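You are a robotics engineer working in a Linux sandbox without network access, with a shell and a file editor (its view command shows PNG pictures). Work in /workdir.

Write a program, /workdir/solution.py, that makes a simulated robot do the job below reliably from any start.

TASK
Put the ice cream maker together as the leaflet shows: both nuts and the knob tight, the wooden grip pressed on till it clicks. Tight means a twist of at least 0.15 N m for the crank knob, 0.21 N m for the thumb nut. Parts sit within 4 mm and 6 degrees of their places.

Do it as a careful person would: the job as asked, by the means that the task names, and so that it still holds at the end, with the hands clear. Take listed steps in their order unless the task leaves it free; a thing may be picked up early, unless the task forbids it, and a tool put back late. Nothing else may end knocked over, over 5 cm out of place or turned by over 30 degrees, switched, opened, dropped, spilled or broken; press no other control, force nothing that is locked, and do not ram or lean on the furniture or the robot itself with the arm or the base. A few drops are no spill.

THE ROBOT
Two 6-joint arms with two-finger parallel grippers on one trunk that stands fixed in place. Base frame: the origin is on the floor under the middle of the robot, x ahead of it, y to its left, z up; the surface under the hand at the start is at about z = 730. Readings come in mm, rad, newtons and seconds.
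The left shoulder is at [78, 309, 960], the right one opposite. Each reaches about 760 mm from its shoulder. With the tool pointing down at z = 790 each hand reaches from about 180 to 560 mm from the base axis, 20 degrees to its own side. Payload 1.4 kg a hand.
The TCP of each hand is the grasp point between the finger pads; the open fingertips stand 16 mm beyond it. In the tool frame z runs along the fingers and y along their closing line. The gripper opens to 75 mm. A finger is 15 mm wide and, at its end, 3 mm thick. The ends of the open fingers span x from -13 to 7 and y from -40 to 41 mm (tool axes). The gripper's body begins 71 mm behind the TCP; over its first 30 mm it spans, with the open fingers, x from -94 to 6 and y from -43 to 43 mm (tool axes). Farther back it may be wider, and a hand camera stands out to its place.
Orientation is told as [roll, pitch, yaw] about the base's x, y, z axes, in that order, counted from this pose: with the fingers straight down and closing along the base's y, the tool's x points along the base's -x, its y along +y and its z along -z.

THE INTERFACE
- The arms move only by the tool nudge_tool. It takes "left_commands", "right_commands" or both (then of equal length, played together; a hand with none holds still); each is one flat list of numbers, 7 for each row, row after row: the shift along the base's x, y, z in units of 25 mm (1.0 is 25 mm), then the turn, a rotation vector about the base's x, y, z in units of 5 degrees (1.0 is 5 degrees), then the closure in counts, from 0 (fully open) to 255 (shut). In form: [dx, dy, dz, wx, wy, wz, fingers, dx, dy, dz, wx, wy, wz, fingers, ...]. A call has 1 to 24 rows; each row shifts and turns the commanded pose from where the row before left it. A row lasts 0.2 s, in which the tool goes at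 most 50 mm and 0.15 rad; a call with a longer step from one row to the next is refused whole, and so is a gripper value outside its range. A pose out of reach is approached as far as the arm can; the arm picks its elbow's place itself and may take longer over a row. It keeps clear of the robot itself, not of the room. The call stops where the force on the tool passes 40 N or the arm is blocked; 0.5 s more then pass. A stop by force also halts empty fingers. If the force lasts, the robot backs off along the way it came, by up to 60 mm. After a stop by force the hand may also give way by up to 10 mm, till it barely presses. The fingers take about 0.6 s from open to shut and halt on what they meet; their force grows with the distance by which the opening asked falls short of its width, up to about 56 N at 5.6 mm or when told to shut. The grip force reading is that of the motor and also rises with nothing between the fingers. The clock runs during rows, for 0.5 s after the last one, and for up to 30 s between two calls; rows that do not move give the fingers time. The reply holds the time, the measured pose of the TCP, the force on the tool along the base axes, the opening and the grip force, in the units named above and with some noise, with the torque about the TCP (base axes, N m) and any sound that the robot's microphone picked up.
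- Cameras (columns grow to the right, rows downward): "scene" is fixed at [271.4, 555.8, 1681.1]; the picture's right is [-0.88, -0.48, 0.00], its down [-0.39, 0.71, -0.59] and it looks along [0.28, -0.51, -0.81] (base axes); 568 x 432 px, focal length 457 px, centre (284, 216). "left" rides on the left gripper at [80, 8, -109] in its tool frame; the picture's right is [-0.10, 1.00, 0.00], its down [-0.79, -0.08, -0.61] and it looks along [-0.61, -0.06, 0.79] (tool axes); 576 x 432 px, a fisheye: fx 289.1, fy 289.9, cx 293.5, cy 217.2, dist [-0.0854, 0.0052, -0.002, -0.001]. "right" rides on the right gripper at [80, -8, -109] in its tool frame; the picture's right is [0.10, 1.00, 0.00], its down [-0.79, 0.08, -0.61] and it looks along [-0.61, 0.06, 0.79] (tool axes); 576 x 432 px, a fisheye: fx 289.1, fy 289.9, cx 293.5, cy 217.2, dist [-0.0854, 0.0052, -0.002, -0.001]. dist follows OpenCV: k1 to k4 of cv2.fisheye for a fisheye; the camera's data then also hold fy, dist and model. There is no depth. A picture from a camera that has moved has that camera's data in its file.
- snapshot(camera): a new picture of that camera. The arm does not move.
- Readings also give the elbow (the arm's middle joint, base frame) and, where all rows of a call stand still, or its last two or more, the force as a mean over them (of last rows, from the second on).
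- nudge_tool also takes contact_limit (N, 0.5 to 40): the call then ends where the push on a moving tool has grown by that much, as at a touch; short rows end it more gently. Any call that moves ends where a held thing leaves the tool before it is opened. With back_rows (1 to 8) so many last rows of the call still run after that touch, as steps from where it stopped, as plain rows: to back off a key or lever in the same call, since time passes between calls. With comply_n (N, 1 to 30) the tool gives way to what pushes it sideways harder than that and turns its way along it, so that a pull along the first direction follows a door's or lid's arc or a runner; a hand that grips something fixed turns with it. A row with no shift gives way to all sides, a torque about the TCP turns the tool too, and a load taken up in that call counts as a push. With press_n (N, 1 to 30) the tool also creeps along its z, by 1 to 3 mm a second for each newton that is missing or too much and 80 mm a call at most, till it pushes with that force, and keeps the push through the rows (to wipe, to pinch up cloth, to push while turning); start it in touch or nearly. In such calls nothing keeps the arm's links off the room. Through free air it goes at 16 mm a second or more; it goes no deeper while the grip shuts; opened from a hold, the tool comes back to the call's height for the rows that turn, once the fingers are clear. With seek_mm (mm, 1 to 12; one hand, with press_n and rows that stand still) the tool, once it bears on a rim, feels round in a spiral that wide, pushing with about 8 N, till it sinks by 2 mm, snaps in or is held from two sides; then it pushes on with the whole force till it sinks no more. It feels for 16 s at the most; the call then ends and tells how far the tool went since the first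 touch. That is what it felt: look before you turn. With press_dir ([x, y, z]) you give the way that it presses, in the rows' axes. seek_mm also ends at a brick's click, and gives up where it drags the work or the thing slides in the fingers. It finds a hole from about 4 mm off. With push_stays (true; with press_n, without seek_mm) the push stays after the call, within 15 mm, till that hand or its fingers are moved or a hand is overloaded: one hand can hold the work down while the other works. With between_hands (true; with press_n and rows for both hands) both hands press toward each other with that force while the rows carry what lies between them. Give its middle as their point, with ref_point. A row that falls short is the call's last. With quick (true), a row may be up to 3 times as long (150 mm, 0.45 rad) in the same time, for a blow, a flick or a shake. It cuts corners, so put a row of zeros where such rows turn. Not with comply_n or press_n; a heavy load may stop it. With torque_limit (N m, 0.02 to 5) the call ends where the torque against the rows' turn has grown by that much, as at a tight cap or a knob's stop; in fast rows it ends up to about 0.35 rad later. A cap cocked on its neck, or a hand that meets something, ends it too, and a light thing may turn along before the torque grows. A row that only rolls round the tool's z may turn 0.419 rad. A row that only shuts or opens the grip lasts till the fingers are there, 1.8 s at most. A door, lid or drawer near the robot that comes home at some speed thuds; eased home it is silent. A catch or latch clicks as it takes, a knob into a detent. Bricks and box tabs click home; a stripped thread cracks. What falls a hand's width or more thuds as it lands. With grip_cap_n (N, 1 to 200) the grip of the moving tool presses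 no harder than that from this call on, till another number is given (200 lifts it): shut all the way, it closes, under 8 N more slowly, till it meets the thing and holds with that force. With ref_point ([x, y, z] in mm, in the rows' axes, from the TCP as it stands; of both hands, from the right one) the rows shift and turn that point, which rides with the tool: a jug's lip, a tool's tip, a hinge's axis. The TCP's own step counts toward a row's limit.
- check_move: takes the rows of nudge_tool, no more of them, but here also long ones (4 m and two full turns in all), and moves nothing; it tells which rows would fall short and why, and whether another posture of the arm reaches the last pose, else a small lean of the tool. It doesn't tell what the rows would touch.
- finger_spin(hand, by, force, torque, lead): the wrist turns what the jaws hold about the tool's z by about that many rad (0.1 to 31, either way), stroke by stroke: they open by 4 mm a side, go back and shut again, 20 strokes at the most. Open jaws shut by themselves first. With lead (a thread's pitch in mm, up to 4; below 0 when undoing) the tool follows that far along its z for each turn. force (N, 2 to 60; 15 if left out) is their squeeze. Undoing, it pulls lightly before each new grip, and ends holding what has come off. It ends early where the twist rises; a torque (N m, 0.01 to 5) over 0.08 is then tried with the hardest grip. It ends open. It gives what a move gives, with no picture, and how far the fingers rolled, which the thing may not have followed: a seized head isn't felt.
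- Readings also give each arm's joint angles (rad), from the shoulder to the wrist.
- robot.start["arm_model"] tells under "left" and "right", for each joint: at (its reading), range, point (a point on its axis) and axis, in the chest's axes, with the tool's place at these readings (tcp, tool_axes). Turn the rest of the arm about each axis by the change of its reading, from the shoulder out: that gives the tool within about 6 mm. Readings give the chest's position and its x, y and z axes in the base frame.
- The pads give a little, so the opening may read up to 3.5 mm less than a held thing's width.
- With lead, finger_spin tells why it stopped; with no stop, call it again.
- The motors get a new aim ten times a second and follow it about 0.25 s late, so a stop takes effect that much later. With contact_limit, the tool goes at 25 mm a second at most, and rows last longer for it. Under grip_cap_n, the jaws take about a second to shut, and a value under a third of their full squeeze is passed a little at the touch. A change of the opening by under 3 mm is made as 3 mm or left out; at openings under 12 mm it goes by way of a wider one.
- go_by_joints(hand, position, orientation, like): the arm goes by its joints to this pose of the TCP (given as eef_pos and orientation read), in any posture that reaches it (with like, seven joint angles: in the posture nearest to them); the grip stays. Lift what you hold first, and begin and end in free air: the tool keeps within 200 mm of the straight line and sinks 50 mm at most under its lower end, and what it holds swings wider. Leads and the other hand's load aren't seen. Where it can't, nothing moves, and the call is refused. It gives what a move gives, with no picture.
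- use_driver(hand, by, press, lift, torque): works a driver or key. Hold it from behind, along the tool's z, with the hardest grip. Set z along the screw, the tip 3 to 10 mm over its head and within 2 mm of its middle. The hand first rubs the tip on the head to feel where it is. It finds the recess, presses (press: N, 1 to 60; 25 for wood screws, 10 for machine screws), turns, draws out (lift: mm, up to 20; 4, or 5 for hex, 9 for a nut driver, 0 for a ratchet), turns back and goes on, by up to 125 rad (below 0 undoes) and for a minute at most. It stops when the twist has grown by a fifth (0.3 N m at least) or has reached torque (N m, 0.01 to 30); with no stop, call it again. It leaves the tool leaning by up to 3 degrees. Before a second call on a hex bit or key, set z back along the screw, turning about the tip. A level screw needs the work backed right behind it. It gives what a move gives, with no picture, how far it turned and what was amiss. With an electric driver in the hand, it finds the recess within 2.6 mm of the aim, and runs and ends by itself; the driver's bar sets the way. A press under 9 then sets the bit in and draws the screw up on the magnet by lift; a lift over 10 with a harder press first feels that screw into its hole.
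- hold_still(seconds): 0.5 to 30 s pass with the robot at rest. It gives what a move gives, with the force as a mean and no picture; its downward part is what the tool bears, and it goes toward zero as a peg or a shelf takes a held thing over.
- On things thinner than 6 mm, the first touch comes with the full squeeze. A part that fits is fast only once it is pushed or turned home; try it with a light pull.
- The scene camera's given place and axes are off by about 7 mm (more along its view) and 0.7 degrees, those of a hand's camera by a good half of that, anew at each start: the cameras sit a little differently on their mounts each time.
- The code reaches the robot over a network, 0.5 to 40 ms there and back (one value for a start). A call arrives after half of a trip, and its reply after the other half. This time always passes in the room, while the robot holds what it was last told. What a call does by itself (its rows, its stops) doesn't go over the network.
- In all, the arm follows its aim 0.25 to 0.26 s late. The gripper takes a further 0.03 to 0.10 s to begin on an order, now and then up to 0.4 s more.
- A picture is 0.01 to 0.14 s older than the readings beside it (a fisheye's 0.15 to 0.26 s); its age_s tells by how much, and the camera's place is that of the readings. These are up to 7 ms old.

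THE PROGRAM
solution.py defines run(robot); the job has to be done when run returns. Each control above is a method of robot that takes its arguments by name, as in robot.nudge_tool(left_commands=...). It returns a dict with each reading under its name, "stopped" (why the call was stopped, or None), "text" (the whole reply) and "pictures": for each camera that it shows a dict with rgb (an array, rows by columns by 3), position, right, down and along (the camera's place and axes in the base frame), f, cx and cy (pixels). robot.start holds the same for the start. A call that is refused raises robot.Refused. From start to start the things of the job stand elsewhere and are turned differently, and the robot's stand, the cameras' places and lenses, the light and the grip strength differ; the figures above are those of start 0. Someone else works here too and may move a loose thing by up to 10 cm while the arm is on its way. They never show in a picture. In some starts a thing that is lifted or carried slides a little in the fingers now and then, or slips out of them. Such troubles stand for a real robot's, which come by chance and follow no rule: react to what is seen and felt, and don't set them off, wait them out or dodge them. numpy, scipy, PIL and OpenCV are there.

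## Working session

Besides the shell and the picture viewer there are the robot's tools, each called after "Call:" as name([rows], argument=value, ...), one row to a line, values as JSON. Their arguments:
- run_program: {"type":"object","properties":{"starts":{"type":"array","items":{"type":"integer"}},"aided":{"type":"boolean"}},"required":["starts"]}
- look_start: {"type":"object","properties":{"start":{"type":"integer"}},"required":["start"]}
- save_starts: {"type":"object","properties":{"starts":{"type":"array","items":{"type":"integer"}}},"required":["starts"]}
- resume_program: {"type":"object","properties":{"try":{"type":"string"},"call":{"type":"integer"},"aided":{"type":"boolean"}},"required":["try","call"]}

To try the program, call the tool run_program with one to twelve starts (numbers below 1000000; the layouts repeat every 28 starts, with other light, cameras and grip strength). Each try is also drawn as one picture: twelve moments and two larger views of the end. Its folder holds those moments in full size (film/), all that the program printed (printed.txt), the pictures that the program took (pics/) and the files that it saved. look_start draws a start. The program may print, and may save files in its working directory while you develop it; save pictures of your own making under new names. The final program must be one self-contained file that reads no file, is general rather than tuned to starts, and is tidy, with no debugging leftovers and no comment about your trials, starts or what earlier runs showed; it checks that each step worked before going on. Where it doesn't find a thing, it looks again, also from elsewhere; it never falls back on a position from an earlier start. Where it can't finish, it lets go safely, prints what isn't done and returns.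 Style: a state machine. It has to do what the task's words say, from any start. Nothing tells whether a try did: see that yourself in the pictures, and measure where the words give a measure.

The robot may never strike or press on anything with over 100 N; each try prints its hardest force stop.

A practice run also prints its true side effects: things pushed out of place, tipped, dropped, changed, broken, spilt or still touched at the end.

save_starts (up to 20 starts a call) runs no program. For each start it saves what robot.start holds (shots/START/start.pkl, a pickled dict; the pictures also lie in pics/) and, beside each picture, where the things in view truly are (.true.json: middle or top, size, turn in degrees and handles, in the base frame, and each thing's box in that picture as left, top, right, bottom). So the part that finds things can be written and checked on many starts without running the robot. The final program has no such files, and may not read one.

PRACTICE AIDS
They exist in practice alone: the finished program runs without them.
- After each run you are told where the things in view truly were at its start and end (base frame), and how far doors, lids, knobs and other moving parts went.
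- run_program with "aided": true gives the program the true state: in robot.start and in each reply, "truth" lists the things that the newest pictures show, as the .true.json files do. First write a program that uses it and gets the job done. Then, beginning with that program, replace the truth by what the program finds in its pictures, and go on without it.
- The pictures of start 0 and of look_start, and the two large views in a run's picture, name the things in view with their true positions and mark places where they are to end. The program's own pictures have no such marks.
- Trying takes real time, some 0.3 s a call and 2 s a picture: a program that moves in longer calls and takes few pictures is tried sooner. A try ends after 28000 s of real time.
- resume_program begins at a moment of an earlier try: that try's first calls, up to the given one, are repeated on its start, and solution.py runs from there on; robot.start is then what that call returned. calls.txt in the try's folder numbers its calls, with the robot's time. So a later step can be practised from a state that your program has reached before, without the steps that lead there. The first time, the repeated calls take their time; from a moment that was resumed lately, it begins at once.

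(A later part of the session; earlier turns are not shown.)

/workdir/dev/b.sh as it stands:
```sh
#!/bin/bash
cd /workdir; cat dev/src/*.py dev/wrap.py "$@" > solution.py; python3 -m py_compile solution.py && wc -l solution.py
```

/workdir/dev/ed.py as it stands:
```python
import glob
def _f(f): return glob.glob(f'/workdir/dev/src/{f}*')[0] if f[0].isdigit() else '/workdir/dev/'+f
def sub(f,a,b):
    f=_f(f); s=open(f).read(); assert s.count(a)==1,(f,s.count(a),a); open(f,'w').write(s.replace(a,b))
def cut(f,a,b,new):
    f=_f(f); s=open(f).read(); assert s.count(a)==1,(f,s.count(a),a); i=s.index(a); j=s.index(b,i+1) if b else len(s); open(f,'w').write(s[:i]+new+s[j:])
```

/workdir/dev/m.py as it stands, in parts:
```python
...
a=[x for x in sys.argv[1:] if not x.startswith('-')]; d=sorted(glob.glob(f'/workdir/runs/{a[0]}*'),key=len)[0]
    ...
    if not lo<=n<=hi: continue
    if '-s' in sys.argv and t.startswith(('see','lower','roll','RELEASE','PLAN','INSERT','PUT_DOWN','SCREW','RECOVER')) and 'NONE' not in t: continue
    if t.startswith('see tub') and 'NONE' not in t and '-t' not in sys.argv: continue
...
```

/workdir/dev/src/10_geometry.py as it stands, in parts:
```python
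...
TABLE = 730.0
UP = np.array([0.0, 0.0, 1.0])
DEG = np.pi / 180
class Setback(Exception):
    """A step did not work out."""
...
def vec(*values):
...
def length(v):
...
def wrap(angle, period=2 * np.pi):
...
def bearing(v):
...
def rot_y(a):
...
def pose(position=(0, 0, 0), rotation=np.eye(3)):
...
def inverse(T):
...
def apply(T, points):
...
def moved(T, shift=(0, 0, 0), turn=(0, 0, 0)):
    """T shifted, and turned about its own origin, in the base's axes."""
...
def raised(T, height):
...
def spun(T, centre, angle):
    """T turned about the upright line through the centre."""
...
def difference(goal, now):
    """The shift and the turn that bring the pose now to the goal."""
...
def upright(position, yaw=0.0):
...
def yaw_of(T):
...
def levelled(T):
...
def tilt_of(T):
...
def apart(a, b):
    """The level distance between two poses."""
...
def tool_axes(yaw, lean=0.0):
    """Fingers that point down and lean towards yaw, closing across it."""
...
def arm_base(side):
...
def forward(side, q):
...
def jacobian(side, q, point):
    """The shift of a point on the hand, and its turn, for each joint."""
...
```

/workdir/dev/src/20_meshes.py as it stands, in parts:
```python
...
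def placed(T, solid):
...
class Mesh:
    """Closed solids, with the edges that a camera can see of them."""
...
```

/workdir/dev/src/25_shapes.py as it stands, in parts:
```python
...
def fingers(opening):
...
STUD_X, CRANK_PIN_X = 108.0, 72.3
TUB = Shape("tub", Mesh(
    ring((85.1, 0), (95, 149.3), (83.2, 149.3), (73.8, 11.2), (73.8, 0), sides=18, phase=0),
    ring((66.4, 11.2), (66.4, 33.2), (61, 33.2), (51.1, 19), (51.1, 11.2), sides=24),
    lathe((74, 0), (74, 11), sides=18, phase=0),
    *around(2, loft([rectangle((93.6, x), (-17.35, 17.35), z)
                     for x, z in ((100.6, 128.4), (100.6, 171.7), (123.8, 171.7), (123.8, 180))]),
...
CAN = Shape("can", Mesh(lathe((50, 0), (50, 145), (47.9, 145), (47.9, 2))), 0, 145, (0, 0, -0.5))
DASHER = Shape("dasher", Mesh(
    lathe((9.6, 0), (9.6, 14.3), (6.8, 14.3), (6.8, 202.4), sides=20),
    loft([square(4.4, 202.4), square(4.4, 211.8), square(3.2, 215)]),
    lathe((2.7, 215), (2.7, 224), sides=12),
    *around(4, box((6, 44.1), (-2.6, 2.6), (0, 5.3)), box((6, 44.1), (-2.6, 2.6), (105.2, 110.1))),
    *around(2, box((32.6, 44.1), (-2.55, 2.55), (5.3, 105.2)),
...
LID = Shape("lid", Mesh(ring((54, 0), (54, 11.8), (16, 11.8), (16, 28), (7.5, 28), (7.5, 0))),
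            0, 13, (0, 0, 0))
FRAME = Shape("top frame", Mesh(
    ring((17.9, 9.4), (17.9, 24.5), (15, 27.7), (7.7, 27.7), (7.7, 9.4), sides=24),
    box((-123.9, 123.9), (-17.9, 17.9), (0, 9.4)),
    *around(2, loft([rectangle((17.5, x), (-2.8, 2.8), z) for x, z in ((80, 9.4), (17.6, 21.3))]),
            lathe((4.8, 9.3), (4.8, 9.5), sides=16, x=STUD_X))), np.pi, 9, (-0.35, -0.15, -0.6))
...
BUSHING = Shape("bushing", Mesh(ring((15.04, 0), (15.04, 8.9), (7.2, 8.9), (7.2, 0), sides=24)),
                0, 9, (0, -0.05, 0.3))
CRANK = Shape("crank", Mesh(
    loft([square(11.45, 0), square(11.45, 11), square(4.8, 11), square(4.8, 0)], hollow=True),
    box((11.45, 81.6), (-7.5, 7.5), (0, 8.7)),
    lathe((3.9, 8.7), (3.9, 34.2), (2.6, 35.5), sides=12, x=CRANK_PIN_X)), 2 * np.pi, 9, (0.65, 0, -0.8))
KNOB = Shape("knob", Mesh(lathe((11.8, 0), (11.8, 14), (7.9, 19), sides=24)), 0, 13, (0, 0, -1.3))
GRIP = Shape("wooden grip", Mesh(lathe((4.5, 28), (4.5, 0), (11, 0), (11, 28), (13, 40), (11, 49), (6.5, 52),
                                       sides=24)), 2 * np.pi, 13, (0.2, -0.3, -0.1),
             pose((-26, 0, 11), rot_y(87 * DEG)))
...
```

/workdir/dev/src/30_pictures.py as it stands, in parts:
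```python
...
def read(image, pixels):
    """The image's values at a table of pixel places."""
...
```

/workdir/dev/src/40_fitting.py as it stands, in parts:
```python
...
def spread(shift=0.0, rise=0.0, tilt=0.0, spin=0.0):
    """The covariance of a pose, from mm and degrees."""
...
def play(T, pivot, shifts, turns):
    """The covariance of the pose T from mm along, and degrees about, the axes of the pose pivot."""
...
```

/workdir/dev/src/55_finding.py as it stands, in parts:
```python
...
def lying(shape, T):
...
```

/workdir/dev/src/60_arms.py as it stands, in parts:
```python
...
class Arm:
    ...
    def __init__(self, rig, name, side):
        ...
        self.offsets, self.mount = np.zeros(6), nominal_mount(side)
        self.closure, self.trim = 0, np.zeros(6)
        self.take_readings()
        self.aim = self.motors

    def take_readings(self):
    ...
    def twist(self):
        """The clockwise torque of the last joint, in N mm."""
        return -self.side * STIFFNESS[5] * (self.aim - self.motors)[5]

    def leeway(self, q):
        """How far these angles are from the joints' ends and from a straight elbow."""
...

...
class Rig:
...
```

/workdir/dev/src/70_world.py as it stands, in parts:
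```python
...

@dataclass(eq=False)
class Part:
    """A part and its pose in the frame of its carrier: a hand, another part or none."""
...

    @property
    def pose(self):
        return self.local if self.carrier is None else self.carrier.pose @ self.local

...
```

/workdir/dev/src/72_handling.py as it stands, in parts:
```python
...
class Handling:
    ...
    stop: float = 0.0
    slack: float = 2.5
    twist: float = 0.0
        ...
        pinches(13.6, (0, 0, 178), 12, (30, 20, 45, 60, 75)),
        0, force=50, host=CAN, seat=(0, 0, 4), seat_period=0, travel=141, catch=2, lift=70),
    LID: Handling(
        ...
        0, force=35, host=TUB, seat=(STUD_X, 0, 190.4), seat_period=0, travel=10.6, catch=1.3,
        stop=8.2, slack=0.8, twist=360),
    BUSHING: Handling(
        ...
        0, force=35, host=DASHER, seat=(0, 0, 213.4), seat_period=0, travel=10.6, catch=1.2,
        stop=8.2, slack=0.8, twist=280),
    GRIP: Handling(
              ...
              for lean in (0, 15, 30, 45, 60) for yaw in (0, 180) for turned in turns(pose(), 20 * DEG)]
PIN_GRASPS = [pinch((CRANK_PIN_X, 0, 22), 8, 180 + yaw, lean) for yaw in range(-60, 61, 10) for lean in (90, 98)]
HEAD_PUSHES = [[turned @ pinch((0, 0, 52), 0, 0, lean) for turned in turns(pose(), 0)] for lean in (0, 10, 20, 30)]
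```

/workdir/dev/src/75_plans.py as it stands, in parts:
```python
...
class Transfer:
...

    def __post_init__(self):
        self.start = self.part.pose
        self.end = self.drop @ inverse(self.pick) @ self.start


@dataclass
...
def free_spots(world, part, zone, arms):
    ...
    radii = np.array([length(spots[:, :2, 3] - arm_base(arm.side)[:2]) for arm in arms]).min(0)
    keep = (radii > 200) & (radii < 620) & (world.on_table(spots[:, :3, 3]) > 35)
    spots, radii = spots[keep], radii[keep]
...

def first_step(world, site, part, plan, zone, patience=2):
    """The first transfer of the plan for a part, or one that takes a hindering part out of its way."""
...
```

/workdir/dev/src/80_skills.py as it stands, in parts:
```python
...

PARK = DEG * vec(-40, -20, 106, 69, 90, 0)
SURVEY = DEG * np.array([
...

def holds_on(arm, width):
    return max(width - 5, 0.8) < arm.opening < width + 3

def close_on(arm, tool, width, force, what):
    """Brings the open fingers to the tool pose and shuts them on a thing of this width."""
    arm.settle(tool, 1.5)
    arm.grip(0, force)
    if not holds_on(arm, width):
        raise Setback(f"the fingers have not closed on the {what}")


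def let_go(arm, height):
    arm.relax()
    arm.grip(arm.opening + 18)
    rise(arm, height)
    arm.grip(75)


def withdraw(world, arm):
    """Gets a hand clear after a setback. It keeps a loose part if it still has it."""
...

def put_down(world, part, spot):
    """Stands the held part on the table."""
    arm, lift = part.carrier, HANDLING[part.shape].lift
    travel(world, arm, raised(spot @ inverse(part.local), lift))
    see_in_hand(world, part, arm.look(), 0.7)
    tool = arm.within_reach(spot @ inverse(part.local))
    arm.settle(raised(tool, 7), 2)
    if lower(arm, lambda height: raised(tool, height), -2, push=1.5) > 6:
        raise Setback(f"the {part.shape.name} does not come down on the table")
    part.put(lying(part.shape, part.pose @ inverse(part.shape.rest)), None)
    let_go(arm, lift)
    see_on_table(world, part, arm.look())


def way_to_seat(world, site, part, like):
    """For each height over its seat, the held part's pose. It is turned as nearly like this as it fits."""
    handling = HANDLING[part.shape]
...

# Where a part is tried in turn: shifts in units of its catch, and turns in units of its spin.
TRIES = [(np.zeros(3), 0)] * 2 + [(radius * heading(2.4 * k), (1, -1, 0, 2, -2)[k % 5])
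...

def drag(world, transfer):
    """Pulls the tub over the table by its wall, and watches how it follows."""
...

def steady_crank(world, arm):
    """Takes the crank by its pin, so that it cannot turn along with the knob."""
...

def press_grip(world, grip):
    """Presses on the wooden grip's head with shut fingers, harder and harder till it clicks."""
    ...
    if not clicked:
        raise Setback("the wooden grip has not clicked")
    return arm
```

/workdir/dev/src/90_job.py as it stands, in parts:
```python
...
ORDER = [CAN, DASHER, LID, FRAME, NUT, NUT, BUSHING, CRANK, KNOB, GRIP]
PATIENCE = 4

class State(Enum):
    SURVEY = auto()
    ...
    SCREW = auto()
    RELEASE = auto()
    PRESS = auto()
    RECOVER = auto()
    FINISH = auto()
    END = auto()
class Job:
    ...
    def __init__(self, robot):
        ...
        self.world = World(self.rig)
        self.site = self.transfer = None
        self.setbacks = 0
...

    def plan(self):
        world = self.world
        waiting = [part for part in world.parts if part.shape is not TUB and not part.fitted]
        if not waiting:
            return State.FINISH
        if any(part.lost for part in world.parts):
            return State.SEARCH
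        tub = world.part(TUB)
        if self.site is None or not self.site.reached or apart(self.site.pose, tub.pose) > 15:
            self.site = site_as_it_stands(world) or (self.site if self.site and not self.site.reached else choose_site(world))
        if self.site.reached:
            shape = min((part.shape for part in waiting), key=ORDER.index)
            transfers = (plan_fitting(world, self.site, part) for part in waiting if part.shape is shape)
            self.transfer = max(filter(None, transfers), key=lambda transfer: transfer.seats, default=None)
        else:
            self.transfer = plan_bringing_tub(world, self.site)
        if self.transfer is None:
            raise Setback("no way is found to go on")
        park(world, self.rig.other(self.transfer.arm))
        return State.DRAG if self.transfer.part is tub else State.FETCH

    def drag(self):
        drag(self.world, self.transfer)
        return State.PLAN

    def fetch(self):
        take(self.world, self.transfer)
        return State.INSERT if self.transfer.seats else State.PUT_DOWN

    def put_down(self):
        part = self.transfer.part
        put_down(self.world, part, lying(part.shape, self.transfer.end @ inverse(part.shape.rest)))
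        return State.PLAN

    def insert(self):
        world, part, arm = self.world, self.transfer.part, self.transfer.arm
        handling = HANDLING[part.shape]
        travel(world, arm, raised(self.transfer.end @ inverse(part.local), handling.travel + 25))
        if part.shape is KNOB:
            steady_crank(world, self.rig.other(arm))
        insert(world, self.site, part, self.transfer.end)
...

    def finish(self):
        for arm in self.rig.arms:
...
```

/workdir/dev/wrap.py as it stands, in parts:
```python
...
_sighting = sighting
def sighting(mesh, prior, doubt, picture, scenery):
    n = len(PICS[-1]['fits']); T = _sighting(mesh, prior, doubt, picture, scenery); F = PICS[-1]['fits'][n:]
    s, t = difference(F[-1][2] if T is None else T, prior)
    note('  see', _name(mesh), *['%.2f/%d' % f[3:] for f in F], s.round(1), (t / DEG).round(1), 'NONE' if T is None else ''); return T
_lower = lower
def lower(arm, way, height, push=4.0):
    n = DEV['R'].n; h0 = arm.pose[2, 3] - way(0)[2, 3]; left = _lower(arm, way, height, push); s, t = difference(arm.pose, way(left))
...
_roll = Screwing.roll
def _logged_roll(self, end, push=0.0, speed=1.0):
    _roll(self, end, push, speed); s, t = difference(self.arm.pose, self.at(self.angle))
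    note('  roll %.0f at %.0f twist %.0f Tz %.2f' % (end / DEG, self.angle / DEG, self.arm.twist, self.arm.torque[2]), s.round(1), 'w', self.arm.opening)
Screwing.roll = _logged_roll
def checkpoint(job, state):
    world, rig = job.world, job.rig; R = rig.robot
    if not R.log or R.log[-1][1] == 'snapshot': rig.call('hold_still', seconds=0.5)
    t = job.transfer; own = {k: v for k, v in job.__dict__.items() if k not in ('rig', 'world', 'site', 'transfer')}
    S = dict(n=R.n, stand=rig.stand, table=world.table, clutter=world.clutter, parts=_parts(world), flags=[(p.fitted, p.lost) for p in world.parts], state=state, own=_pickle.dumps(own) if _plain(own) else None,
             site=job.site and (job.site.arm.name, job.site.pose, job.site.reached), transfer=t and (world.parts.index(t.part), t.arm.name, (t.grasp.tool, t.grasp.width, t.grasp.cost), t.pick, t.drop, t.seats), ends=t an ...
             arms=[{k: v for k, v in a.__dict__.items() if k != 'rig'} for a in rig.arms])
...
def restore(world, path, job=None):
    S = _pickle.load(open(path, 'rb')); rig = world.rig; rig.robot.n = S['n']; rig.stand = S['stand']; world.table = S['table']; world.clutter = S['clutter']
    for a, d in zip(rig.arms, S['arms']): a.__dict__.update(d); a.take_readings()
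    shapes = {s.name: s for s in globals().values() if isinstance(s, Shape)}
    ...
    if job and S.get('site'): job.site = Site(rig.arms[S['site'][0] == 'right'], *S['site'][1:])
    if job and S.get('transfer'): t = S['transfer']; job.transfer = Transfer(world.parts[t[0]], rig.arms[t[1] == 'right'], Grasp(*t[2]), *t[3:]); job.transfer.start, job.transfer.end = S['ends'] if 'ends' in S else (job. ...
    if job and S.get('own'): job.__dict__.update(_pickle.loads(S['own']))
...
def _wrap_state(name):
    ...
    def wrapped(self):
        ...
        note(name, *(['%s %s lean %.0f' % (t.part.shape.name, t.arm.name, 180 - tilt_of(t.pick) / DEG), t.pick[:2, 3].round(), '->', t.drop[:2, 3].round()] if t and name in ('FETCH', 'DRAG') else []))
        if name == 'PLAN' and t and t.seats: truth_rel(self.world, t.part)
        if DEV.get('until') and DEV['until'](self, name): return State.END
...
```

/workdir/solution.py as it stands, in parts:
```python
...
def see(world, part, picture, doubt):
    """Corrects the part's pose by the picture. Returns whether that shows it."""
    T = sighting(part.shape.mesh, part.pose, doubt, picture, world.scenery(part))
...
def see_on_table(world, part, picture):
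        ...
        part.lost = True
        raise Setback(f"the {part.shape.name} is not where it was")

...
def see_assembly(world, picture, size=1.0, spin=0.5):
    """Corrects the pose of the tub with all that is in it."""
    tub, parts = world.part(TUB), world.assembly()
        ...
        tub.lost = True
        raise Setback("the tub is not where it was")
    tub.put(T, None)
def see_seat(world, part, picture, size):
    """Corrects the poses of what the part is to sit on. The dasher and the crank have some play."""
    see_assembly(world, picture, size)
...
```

```bash
cd /workdir && cat > dev/src/78_seeing.py <<'E'


# ------------------------------------------------------------------ seeing

def sighting(mesh, prior, doubt, picture, scenery, guesses=()):
    """The mesh's pose in the picture, or None if it is not there.

    If it fits poorly, it is sought farther off and at the guesses, pairs of a pose and its doubt.
    """
    result = fit(mesh, prior, doubt, [picture], scenery)
    if result.support < 0.55:
        others = [fit(mesh, *guess, [picture], scenery) for guess in ((prior, 9 * doubt), *guesses)]
        best = max(others, key=lambda other: other.support * (other.count > result.count / 2))
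        result = best if best.support > result.support + 0.08 else result
    return result.pose if result.support > 0.33 and result.count > 15 else None


def see(world, part, picture, doubt, guesses=()):
    """Corrects the part's pose by the picture. Returns whether that shows it."""
    T = sighting(part.shape.mesh, part.pose, doubt, picture, world.scenery(part), guesses)
    if T is not None:
        part.put(T, part.carrier)
    return T is not None


def see_on_table(world, part, picture):
    part.put(levelled(part.pose @ inverse(part.shape.rest)) @ part.shape.rest, None)
    if not see(world, part, picture, spread(3, 2, 0.3, 3 if part.shape.period else 0)):
        part.lost = True
        raise Setback(f"the {part.shape.name} is not where it was")


def see_in_hand(world, part, picture, size):
    """Sees how the part sits in the fingers, even if it has slid. Returns whether it is there."""
    pads = part.carrier.pose @ pose((0, 0, 8))
    slid = [raised(part.pose, -slide) for slide in np.arange(0, min(part.skin[:, 2].max() - pads[2, 3] + 6, 60), 8)]
    return see(world, part, picture, play(part.pose, pads, size * vec(1.2, 0.6, 1.2), size * vec(1, 1.5, 1)),
               [(T, play(T, pads, vec(3, 1, 3), vec(1, 6, 1))) for T in slid])


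def see_assembly(world, picture, size=1.0, spin=0.5):
    """Corrects the pose of the tub with all that is in it."""
    tub, parts = world.part(TUB), [part for part in world.assembly() if part.fitted or part.shape is TUB]
    mesh = Mesh(*[placed(inverse(tub.pose) @ part.pose, solid) for part in parts for solid in part.shape.mesh.solids])
    top = levelled(tub.pose @ pose(180 * UP))
    prior = top @ pose(-180 * UP)
    doubt = play(prior, top, size * vec(2.5, 2.5, 2), vec(0.4, 0.4, spin))
    T = sighting(mesh, prior, doubt, picture, world.scenery(*parts))
    if T is None:
        tub.lost = True
        raise Setback("the tub is not where it was")
    tub.put(T, None)


def see_on_tub(world, part, picture, size=1.0):
    """Corrects the pose of a part of the assembly. Returns whether the picture shows it."""
    droop = 4 if part.shape is CRANK and not world.part(KNOB).fitted else 1
    turns = vec(1, droop, 3 if part.shape.period else 0)
    return see(world, part, picture, play(part.pose, part.pose, size * vec(1, 1, 1.5), turns))


def see_seat(world, part, picture, size):
    """Corrects the poses of what the part is to sit on. The dasher and the crank have some play."""
    see_assembly(world, picture, size)
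    if part.shape in (LID, FRAME, BUSHING, CRANK):
        see(world, world.part(DASHER), picture, spread(0.3, 0.3, 0.7 if part.shape is LID else 0.15, 3))
    if part.shape is GRIP:
        see_on_tub(world, world.part(CRANK), picture, 0.5)
E
python3 - <<'E'
exec(open('dev/ed.py').read())
cut('80','def holds_on(','def let_go(','''def close_on(arm, tool, width, force, what):
    """Brings the open fingers to the tool pose and shuts them on a thing of this width."""
    arm.settle(tool, 1.5)
    arm.grip(0, force)
    if not max(width - 5, 0.8) < arm.opening < width + 5:
        raise Setback(f"the fingers have not closed on the {what}")
    arm.held_width = arm.opening


def check_hold(world, part, picture, size):
    arm = part.carrier
    if not see_in_hand(world, part, picture, size) or arm.opening < max(arm.held_width - 3, 0.8):
        raise Setback(f"the {part.shape.name} has slid in the fingers")


''')
sub('60','''        self.closure, self.trim = 0, np.zeros(6)
''','''        self.closure, self.held_width, self.trim = 0, 0.0, np.zeros(6)
''')
cut('60','''    @property
    def twist''','    def leeway','')
cut('80','def withdraw(','def lower(','''def comes_loose(arm):
    """Tugs lightly upward. Returns whether the held part comes along."""
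    before = arm.pose
    arm.glide(raised(before, 6))
    return arm.pose[2, 3] - before[2, 3] > 3.5


def lift_of(world, part):
    """How far the part has to rise to be free of the table, or of the assembly."""
    handling = HANDLING[part.shape]
    if apart(part.pose, world.part(TUB).pose) > 125 or part.pose[2, 3] < TABLE + 8:
        return TABLE + handling.lift - part.skin[:, 2].min()
    return apply(world.part(handling.host).pose, handling.seat)[2] + handling.travel + 20 - part.pose[2, 3]


def withdraw(world, arm):
    """Gets a hand clear after a setback. It keeps a part only if that is loose."""
    arm.relax()
    part = world.load_of(arm)
    if part and arm.opening < 0.8:
        part.put(lying(part.shape, part.pose), None)
        part.lost = True
    elif part and HANDLING[part.shape].twist and not comes_loose(arm):
        part.put(part.pose, world.part(TUB))
    elif part:
        rise(arm, max(lift_of(world, part), 0))
        return
    if arm.closure > 0 and tilt_of(arm.pose) < 105 * DEG:
        back_off(arm)
    elif arm.closure > 0:
        let_go(arm, 45)


def take(world, transfer):
    """Takes a part up, and sees how it sits in the fingers."""
    part, arm, grasp = transfer.part, transfer.arm, transfer.grasp
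    handling, hold = HANDLING[part.shape], inverse(part.pose) @ transfer.pick
    arm.ask_width(75)
    travel(world, arm, raised(transfer.pick, handling.lift))
    see_on_table(world, part, arm.look())
    arm.ask_width(grasp.opening)
    arm.settle(raised(part.pose @ hold, handling.lift - 15), 2.5, 3)
    close_on(arm, part.pose @ hold, grasp.width, handling.force, part.shape.name)
    slid = (inverse(arm.pose) @ part.pose @ hold)[:3, 3] * (1, 0, 1)
    part.put(arm.pose @ pose(slid) @ inverse(hold), arm)
    rise(arm, lift_of(world, part))
    check_hold(world, part, arm.look(), 1.5)


''')
sub('80','def comes_loose(arm):','''def back_off(arm):
    """Lets go and draws the level fingers back."""
    arm.relax()
    arm.grip(arm.opening + 28)
    arm.glide(arm.pose @ BACK)
    arm.grip(75)


def comes_loose(arm):''')
sub('80','PARK = DEG','BACK = pose((0, 0, -45))\nPARK = DEG')
cut('80','def put_down(','def way_to_seat','''def put_down(world, part, spot):
    """Stands the held part on the table. If its hold is not seen, it is let down by touch alone."""
    arm, lift = part.carrier, HANDLING[part.shape].lift
    travel(world, arm, raised(spot @ inverse(part.local), lift))
    seen = see_in_hand(world, part, arm.look(), 0.7)
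    tool = arm.within_reach(spot @ inverse(part.local))
    if seen:
        arm.settle(raised(tool, 7), 2)
    if lower(arm, lambda height: raised(tool, height), -2, push=1.5) > (12 if seen else lift):
        raise Setback(f"the {part.shape.name} does not come down on the table")
    part.put(lying(part.shape, part.pose @ inverse(part.shape.rest)), None)
    let_go(arm, lift)
    see_on_table(world, part, arm.look())


''')
cut('80','# Where a part is tried in turn','def drag(','''def next_try(misses):
    """The likeliest place of a seat after misses at these places, all in units of its catch."""
    grid = np.mgrid[-4:4.1:0.2, -4:4.1:0.2, 0:1].T[0]
    chances = np.exp(-length(grid) ** 2 / 2.5)
    for miss in misses:
        chances *= 1 - 0.9 * np.exp(-length(grid - miss) ** 4)
    return grid.reshape(-1, 3)[ndimage.gaussian_filter(chances, 2.5).argmax()]


def insert(world, site, part, like, takes=lambda: True):
    """Sets the held part on its seat, or on the tip of its thread, and tries anew till it takes."""
    arm, handling = part.carrier, HANDLING[part.shape]
    height, bias, misses = handling.travel + 4, np.zeros(3), []

    def sight(size, shift=np.zeros(3), spin=0):
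        picture = arm.look()
        check_hold(world, part, picture, 0.5)
        see_seat(world, part, picture, size)
        way = way_to_seat(world, site, part, like)
        return lambda height: moved(way(height), bias + shift, handling.spin * spin * UP) @ inverse(part.local)

    arm.settle(arm.within_reach(sight(1.0)(height + 2)), 1.5)
    if handling.twist:
        # A touch on the stud, off its middle, tells the error along the line of sight.
        way = sight(0.4, 4.5 * arm.pose[:3, 1])
        arm.settle(way(height), 0.7)
        error = lower(arm, way, handling.travel - 2) - handling.travel
        line = (part.pose - arm.pose @ arm.mount)[:3, 3]
        bias = line / line[2] * np.clip(error, -4, 4)
        arm.glide(raised(arm.pose, 5))
    for spin in (0, 0, 1, -1, 0, 2, -2) * 3:
        shift = handling.catch * next_try(misses)
        way = sight(0.4, shift, spin)
        arm.settle(way(height), 0.7)
        left = lower(arm, way, handling.stop)
        misses.append((shift + (arm.pose - way(left))[:3, 3]) / handling.catch)
        if left < handling.stop + handling.slack and takes():
            return
        height = min(left + 5, handling.travel + 4)
        arm.glide(way(height))
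    raise Setback(f"the {part.shape.name} does not go home")


def is_in_place(world, site, part):
    shift, turn = difference(part.pose, way_to_seat(world, site, part, part.pose)(0))
    leeway = 2.4 if part.shape is CRANK and not world.part(KNOB).fitted else 1
    return length(shift) < 3.2 * leeway and length(turn[:2]) < 6 * DEG * leeway


''')
cut('80','def steady_crank(','def press_grip(','''def level_crank(world):
    """The crank's pose when it does not droop."""
    return upright(apply(world.part(DASHER).pose, HANDLING[CRANK].seat), yaw_of(world.part(CRANK).pose))


def pin_grasp(world, arm):
    """The tool's pose in the crank's frame for holding it by its pin."""
    crank = world.part(CRANK)
    choices = [[crank.pose @ grasp @ BACK, crank.pose @ grasp, level_crank(world) @ grasp] for grasp in PIN_GRASPS]
    index = world.space(arm, 36, but=[crank, world.part(KNOB)]).station(choices)[1]
    if index is None:
        raise Setback("the crank's pin is out of reach")
    return PIN_GRASPS[index]


def steady_crank(world, arm):
    """Takes the crank by its pin and holds it level, so that it cannot turn along with the knob."""
    crank, grasp = world.part(CRANK), pin_grasp(world, arm)
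    travel(world, arm, crank.pose @ grasp @ BACK)
    picture = arm.look()
    see_assembly(world, picture)
    see_on_tub(world, crank, picture)
    arm.ask_width(36)
    close_on(arm, crank.pose @ grasp, 7.8, 40, "crank's pin")
    crank.put(level_crank(world), crank.carrier)
    arm.settle(crank.pose @ grasp, 3, tries=2)


def free_crank(world, arm):
    crank = world.part(CRANK)
    pin = apply(arm.pose, (0, 0, FINGERTIP - PIN_DEPTH))
    crank.put(upright(crank.pose[:3, 3], bearing(pin - crank.pose[:3, 3])), crank.carrier)
    back_off(arm)


class Screwing:
    """An upright hand that turns a part on its thread, stroke by stroke.

    Angles are the hand's yaw, counted from the direction away from the arm's base.
    A stroke runs from the angle first to the angle last. The other hand holds the crank for the knob.
    """

    def __init__(self, world, site, part, like):
        self.world, self.part, self.handling = world, part, HANDLING[part.shape]
        self.arm, self.other = site.arm, world.rig.other(site.arm)
        self.seat = lambda: way_to_seat(world, site, part, like)(0)[:3, 3]
        self.outward, self.height = bearing(self.seat() - arm_base(self.arm.side)), self.handling.stop
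        self.width, self.idle = self.handling.grasps[0].width, [0.05]
        beside = self.other.joints
        if part.shape is KNOB and not self.other.closure:
            beside = self.other.angles_for(level_crank(world) @ pin_grasp(world, self.other))
        space = world.space(self.arm, self.width + 13, [*world.assembly(), part], [arm_skin(self.other, beside)])
        angles = np.arange(-140, 141, 4) * DEG
        joints = [self.arm.angles_for(self.at(angle), 3 * DEG) for angle in angles]
        arcs = ndimage.label([q is not None and space.clearance(q) > 6 for q in joints])[0]
        arc = angles[arcs == np.bincount(arcs, arcs > 0).argmax()]
        if not arcs.any() or arc[-1] - arc[0] < 50 * DEG:
            raise Setback(f"there is no room to turn the {part.shape.name}")
        self.first, self.last = arc[-1], arc[0]

    def at(self, angle):
        return pose(self.seat() + (self.height + 6.5 + FINGERTIP) * UP, tool_axes(self.outward + angle))

    @property
    def angle(self):
        return wrap(yaw_of(self.arm.pose) + np.pi - self.outward)

    @property
    def twist(self):
        """The torque against the turn, beyond that of the free thread."""
        return self.arm.torque[2] - np.median(self.idle)

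    def roll(self, end, way=None, push=0.0, speed=1.0):
        arm, angles = self.arm, np.linspace(self.angle, end, int(abs(end - self.angle) / 0.1) + 2)
        aims = arm.aims_along(*map(way or self.at, angles[1:]))
        aims += [jacobian(arm.side, q, forward(arm.side, q)[:3, 3])[2] * -push / STIFFNESS for q in aims]
        arm.send(arm.paced(aims, speed))

    def steady(self):
        if self.part.shape is KNOB and not self.other.closure:
            steady_crank(self.world, self.other)

    def start(self):
        """Turns the held part onto its thread. Returns whether a light tug leaves it there."""
        self.steady()
        tool, centre, angle = self.arm.pose, self.part.pose[:3, 3], self.angle
        self.roll(max(self.last, angle - np.pi), lambda now: spun(tool, centre, now - angle), push=3, speed=0.6)
        if not comes_loose(self.arm):
            return True
        self.roll(angle, lambda now: spun(raised(tool, 6), centre, now - angle))
        return False

    def regrip(self, angle, force):
        self.arm.relax()
        self.arm.grip(self.width + 13)
        self.roll(angle)
        see_assembly(self.world, self.arm.look(), 0.5)
        close_on(self.arm, self.at(angle), self.width, force, self.part.shape.name)

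    def approach(self):
        """Brings the open hand down around the part, which is on its thread."""
        self.steady()
        travel(self.world, self.arm, raised(self.at(self.first), 40))
        picture = self.arm.look()
        see_assembly(self.world, picture)
        if not see_on_tub(self.world, self.part, picture, 1.5):
            self.part.lost = True
            raise Setback(f"the {self.part.shape.name} is not seen on its thread")
        self.height = np.clip(self.part.pose[2, 3] - self.seat()[2], 0, self.handling.stop)
        self.arm.ask_width(self.width + 16)
        self.arm.settle(raised(self.at(self.first), 20), 2)
        self.arm.settle(self.at(self.first), 2)

    def run_down(self):
        """Turns the part with a light grip till it takes some twist, and then tight."""
        stroke = self.first - self.last
        for _ in range(int(12 * 2 * np.pi / stroke)):
            self.regrip(self.first, 28)
            for angle in np.linspace(self.first, self.last, int(stroke / 1.1) + 2)[1:]:
                self.roll(angle)
                if self.twist > 0.11 and self.tighten():
                    return
                self.idle.append(self.arm.torque[2])
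            self.height = max(self.height - PITCH * stroke / (2 * np.pi), 0)
        raise Setback(f"the {self.part.shape.name} does not get tight")

    def tighten(self):
        """Turns on in small steps with the hardest grip. Returns whether the twist was reached."""
        if self.angle < self.last + 30 * DEG:
            self.regrip(min(self.last + 70 * DEG, self.first), 200)
        self.arm.grip(0)
        twists = []
        while self.angle > self.last and len(twists) < 20 and (len(twists) < 3 or twists[-1] > 0.08):
            self.roll(self.angle - max(self.twist, 0) * 1000 / STIFFNESS[5] - 3 * DEG)
            twists.append(self.twist)
            if twists[-1] > self.handling.twist + 0.12:
                return True
        self.arm.grip(0, 28)
        return sum(twist > self.handling.twist + 0.07 for twist in twists) > 3


''')
sub('72','''PIN_GRASPS = [pinch((CRANK_PIN_X, 0, 22), 8, 180''','''PITCH, PIN_DEPTH = 1.25, 10
DROOP = pose((-0.9, 0, 2.5), rot_y(10 * DEG))
PIN_GRASPS = [pinch((CRANK_PIN_X, 0, 22), PIN_DEPTH, 180''')
sub('72','stop=8.2, slack=0.8, twist=360','stop=8.2, slack=1.2, twist=0.21')
sub('72','stop=8.2, slack=0.8, twist=280','stop=8.2, slack=1.2, twist=0.15')
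sub('72','in N mm.','in N m.')
sub('72','slack: float = 2.5','slack: float = 4.0')
sub('72','travel=141, catch=2, lift=70','travel=141, catch=2, slack=2.5, lift=70')
cut('75','''    def __post_init__''','@dataclass\nclass Site','''    def __post_init__(self):
        self.end = self.drop @ inverse(self.pick) @ self.part.pose


''')
sub('75','def first_step(','''def plan_putting_down(world, part):
    """The transfer of a held part to a free spot nearby."""
    hold = part.carrier, Grasp(inverse(part.local), part.carrier.opening, 0)
    for spot in free_spots(world, part, cKDTree(world.part(TUB).skin), hold[:1])[:300]:
        for _, drop in picks_at(world, part, spot, [hold]).values():
            return Transfer(part, *hold, part.carrier.pose, drop)
    return None


def first_step(''')
sub('75','(radii < 620)','(radii < 680)')
cut('90','    def plan(self):','    def finish','''    def plan(self):
        world = self.world
        waiting = [part for part in world.parts if part.shape is not TUB and not part.fitted]
        if not waiting:
            return State.FINISH
        held = next(filter(None, map(world.load_of, self.rig.arms)), None)
        if held:
            return self.begin(plan_putting_down(world, held), State.PUT_DOWN)
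        if any(part.lost for part in world.parts):
            return State.SEARCH
        tub = world.part(TUB)
        if self.site is None or not self.site.reached or apart(self.site.pose, tub.pose) > 15:
            self.site = site_as_it_stands(world) or (self.site if self.site and not self.site.reached else choose_site(world))
        if not self.site.reached:
            transfer = plan_bringing_tub(world, self.site)
            return self.begin(transfer, State.DRAG if transfer and transfer.part is tub else State.FETCH)
        for self.part in waiting:
            if self.part.carrier is tub:
                return self.fastening()
        shape = min((part.shape for part in waiting), key=ORDER.index)
        transfers = (plan_fitting(world, self.site, part) for part in waiting if part.shape is shape)
        return self.begin(max(filter(None, transfers), key=lambda transfer: transfer.seats, default=None), State.FETCH)

    def begin(self, transfer, state):
        if transfer is None:
            raise Setback("no way is found to go on")
        self.transfer, self.part = transfer, transfer.part
        park(self.world, self.rig.other(transfer.arm))
        return state

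    def fastening(self):
        """The state that follows once the part is set on the assembly."""
        return State.SCREW if HANDLING[self.part.shape].twist else State.PRESS if self.part.shape is GRIP else State.CHECK

    def drag(self):
        drag(self.world, self.transfer)
        return State.PLAN

    def fetch(self):
        take(self.world, self.transfer)
        return State.INSERT if self.transfer.seats else State.PUT_DOWN

    def put_down(self):
        shape = self.part.shape
        put_down(self.world, self.part, lying(shape, self.transfer.end @ inverse(shape.rest)))
        return State.PLAN

    def insert(self):
        world, site, part, arm, end = self.world, self.site, self.part, self.transfer.arm, self.transfer.end
        handling = HANDLING[part.shape]
        if handling.twist:
            screwing = Screwing(world, site, part, end)
            end = upright(end[:3, 3], yaw_of(screwing.at(screwing.first - 5 * DEG) @ part.local))
        travel(world, arm, raised(end @ inverse(part.local), handling.travel + 25))
        insert(world, site, part, end, *[screwing.start] if handling.twist else [])
        rest = way_to_seat(world, site, part, part.pose)(handling.stop)
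        part.put(rest @ DROOP if part.shape is CRANK else rest, world.part(TUB))
        let_go(arm, 50 if part.shape is CAN else max(40, TABLE + 255 + FINGERTIP - arm.pose[2, 3]))
        return self.fastening()

    def screw(self):
        world, part = self.world, self.part
        screwing = Screwing(world, self.site, part, part.pose)
        screwing.approach()
        screwing.run_down()
        part.put(upright(screwing.seat()), part.carrier)
        let_go(screwing.arm, 45)
        if part.shape is KNOB:
            free_crank(world, screwing.other)
        return State.CHECK

    def press(self):
        press_grip(self.world, self.part)
        return State.CHECK

    def check(self):
        world, part = self.world, self.part
        picture = min(self.rig.arms, key=lambda arm: length((arm.pose - part.pose)[:3, 3])).look()
        see_assembly(world, picture)
        if not see_on_tub(world, part, picture) or not is_in_place(world, self.site, part):
            raise Setback(f"the {part.shape.name} is not seen in its place")
        part.fitted, self.setbacks = True, 0
        return State.PLAN

    def recover(self):
        for arm in self.rig.arms:
            withdraw(self.world, arm)
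        return State.SURVEY if self.world.table is None else State.PLAN

''')
sub('90','''    RELEASE = auto()
    PRESS = auto()
''','''    PRESS = auto()
    CHECK = auto()
''')
sub('90','self.site = self.transfer = None','self.site = self.transfer = self.part = None')
sub('90','PATIENCE = 4\n','PATIENCE = 4\n\n')
sub('80','''        raise Setback("the wooden grip has not clicked")
    return arm
''','''        raise Setback("the wooden grip has not clicked")
    grip.put(levelled(world.part(CRANK).pose @ pose(HANDLING[GRIP].seat)), grip.carrier)
''')
# dev wrapper
sub('wrap.py','''def sighting(mesh, prior, doubt, picture, scenery):
    n = len(PICS[-1]['fits']); T = _sighting(mesh, prior, doubt, picture, scenery); F = PICS[-1]['fits'][n:]
''','''def sighting(mesh, prior, doubt, picture, scenery, guesses=()):
    n = len(PICS[-1]['fits']); T = _sighting(mesh, prior, doubt, picture, scenery, guesses); F = PICS[-1]['fits'][n:]
    F = F[:1] + sorted(F[1:], key=lambda f: f[3])[-1:]
    if T is not None: PICS[-1]['fits'].append((_name(mesh), prior, T, 0, 0))
''')
cut('wrap.py','def _logged_roll','Screwing.roll =','''def _logged_roll(self, end, way=None, push=0.0, speed=1.0):
    _roll(self, end, way, push, speed); s, t = difference(self.arm.pose, (way or self.at)(self.angle))
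    note('  roll %.0f at %.0f h %.1f twist %.2f Tz %.2f' % (end / DEG, self.angle / DEG, self.height, self.twist, self.arm.torque[2]), s.round(1), 'w', self.arm.opening)
''')
sub('wrap.py',"('rig', 'world', 'site', 'transfer')","('rig', 'world', 'site', 'transfer', 'part')")
sub('wrap.py',"ends=t and (t.start, t.end),","ends=t and (None, t.end), part=job.part and world.parts.index(job.part),")
sub('wrap.py',"job.transfer.start, job.transfer.end = S['ends'] if 'ends' in S else (job.transfer.start, _pickle.loads(S['own'])['end'])","job.transfer.end = S['ends'][1]; job.part = world.parts[S.get('part') or t[0]]")
sub('wrap.py',"a.__dict__.update(d); a.take_readings()","a.__dict__.update(d); a.take_readings(); a.held_width = d.get('held_width', a.opening)")
sub('wrap.py',"if name == 'PLAN' and t and t.seats: truth_rel(self.world, t.part)","if name == 'PLAN' and self.part and self.part.fitted: truth_rel(self.world, self.part)")
sub('wrap.py',"and not R.log or" if 0 else "if not R.log or R.log[-1][1] == 'snapshot'","if not R.log or R.log[-1][1] == 'snapshot'")
sub('m.py',"'SCREW','RECOVER'","'SCREW','RECOVER','CHECK'")
E
dev/b.sh; grep -n "FETCH knob\|FETCH crank" runs/033_start6/notes.txt runs/033_start1/notes.txt | cut -c1-110; ls runs/033_start6 | grep state | tr '\n' ' '; grep -n "^8[0-9][0-9]\|^91[01]" runs/033_start6/calls.txt | sed -n '70,75p' | cut -c1-100; head -3 runs/033_start6/calls.txt | cut -c1-200
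```

```text
2399 solution.py
runs/033_start6/notes.txt:11:[93 136s] FETCH knob left lean 0 [319.  82.] -> [280. 360.]
runs/033_start6/notes.txt:371:[873 1285s] FETCH crank right lean 40 [ 313. -178.] -> [338. 142.]
runs/033_start6/notes.txt:387:[911 1338s] FETCH knob left lean 0 [280. 359.] -> [342. 151.]
runs/033_start6/notes.txt:413:[973 1433s] FETCH knob left lean 10 [343. 148.] -> [299. 319.]
runs/033_start1/notes.txt:385:[801 1176s] FETCH crank left lean 20 [415. -69.] -> [382. 231.]
runs/033_start1/notes.txt:401:[835 1223s] FETCH knob right lean 0 [ 323. -181.] -> [340.  20.]
runs/033_start1/notes.txt:409:[864 1264s] FETCH knob left lean 0 [340.  21.] -> [386. 232.]
runs/033_start1/notes.txt:439:[930 1365s] FETCH knob left lean 19 [384. 230.] -> [377. 439.]
state_1002.pkl state_103.pkl state_118.pkl state_150.pkl state_160.pkl state_194.pkl state_201.pkl state_211.pkl state_245.pkl state_252.pkl state_263.pkl state_286.pkl state_293.pkl state_305.pkl state_335.pkl state_342.pkl state_354.pkl state_365.pkl state_534.pkl state_541.pkl state_542.pkl state_552.pkl state_565.pkl state_566.pkl state_578.pkl state_591.pkl state_63.pkl state_64.pkl state_75.pkl state_828.pkl state_835.pkl state_848.pkl state_865.pkl state_872.pkl state_873.pkl state_885.pkl state_903.pkl state_910.pkl state_911.pkl state_925.pkl state_93.pkl state_944.pkl state_957.pkl state_967.pkl state_972.pkl state_973.pkl state_986.pkl state_991.pkl state_992.pkl 869:869 1280.0 s nudge_tool
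870:870 1281.0 s hold_still
871:871 1281.0 s snapshot
872:872 1282.1 s hold_still
873:873 1285.3 s nudge_tool
874:874 1290.4 s nudge_tool
1 2.5 s nudge_tool
2 5.3 s nudge_tool
3 6.3 s hold_still
```

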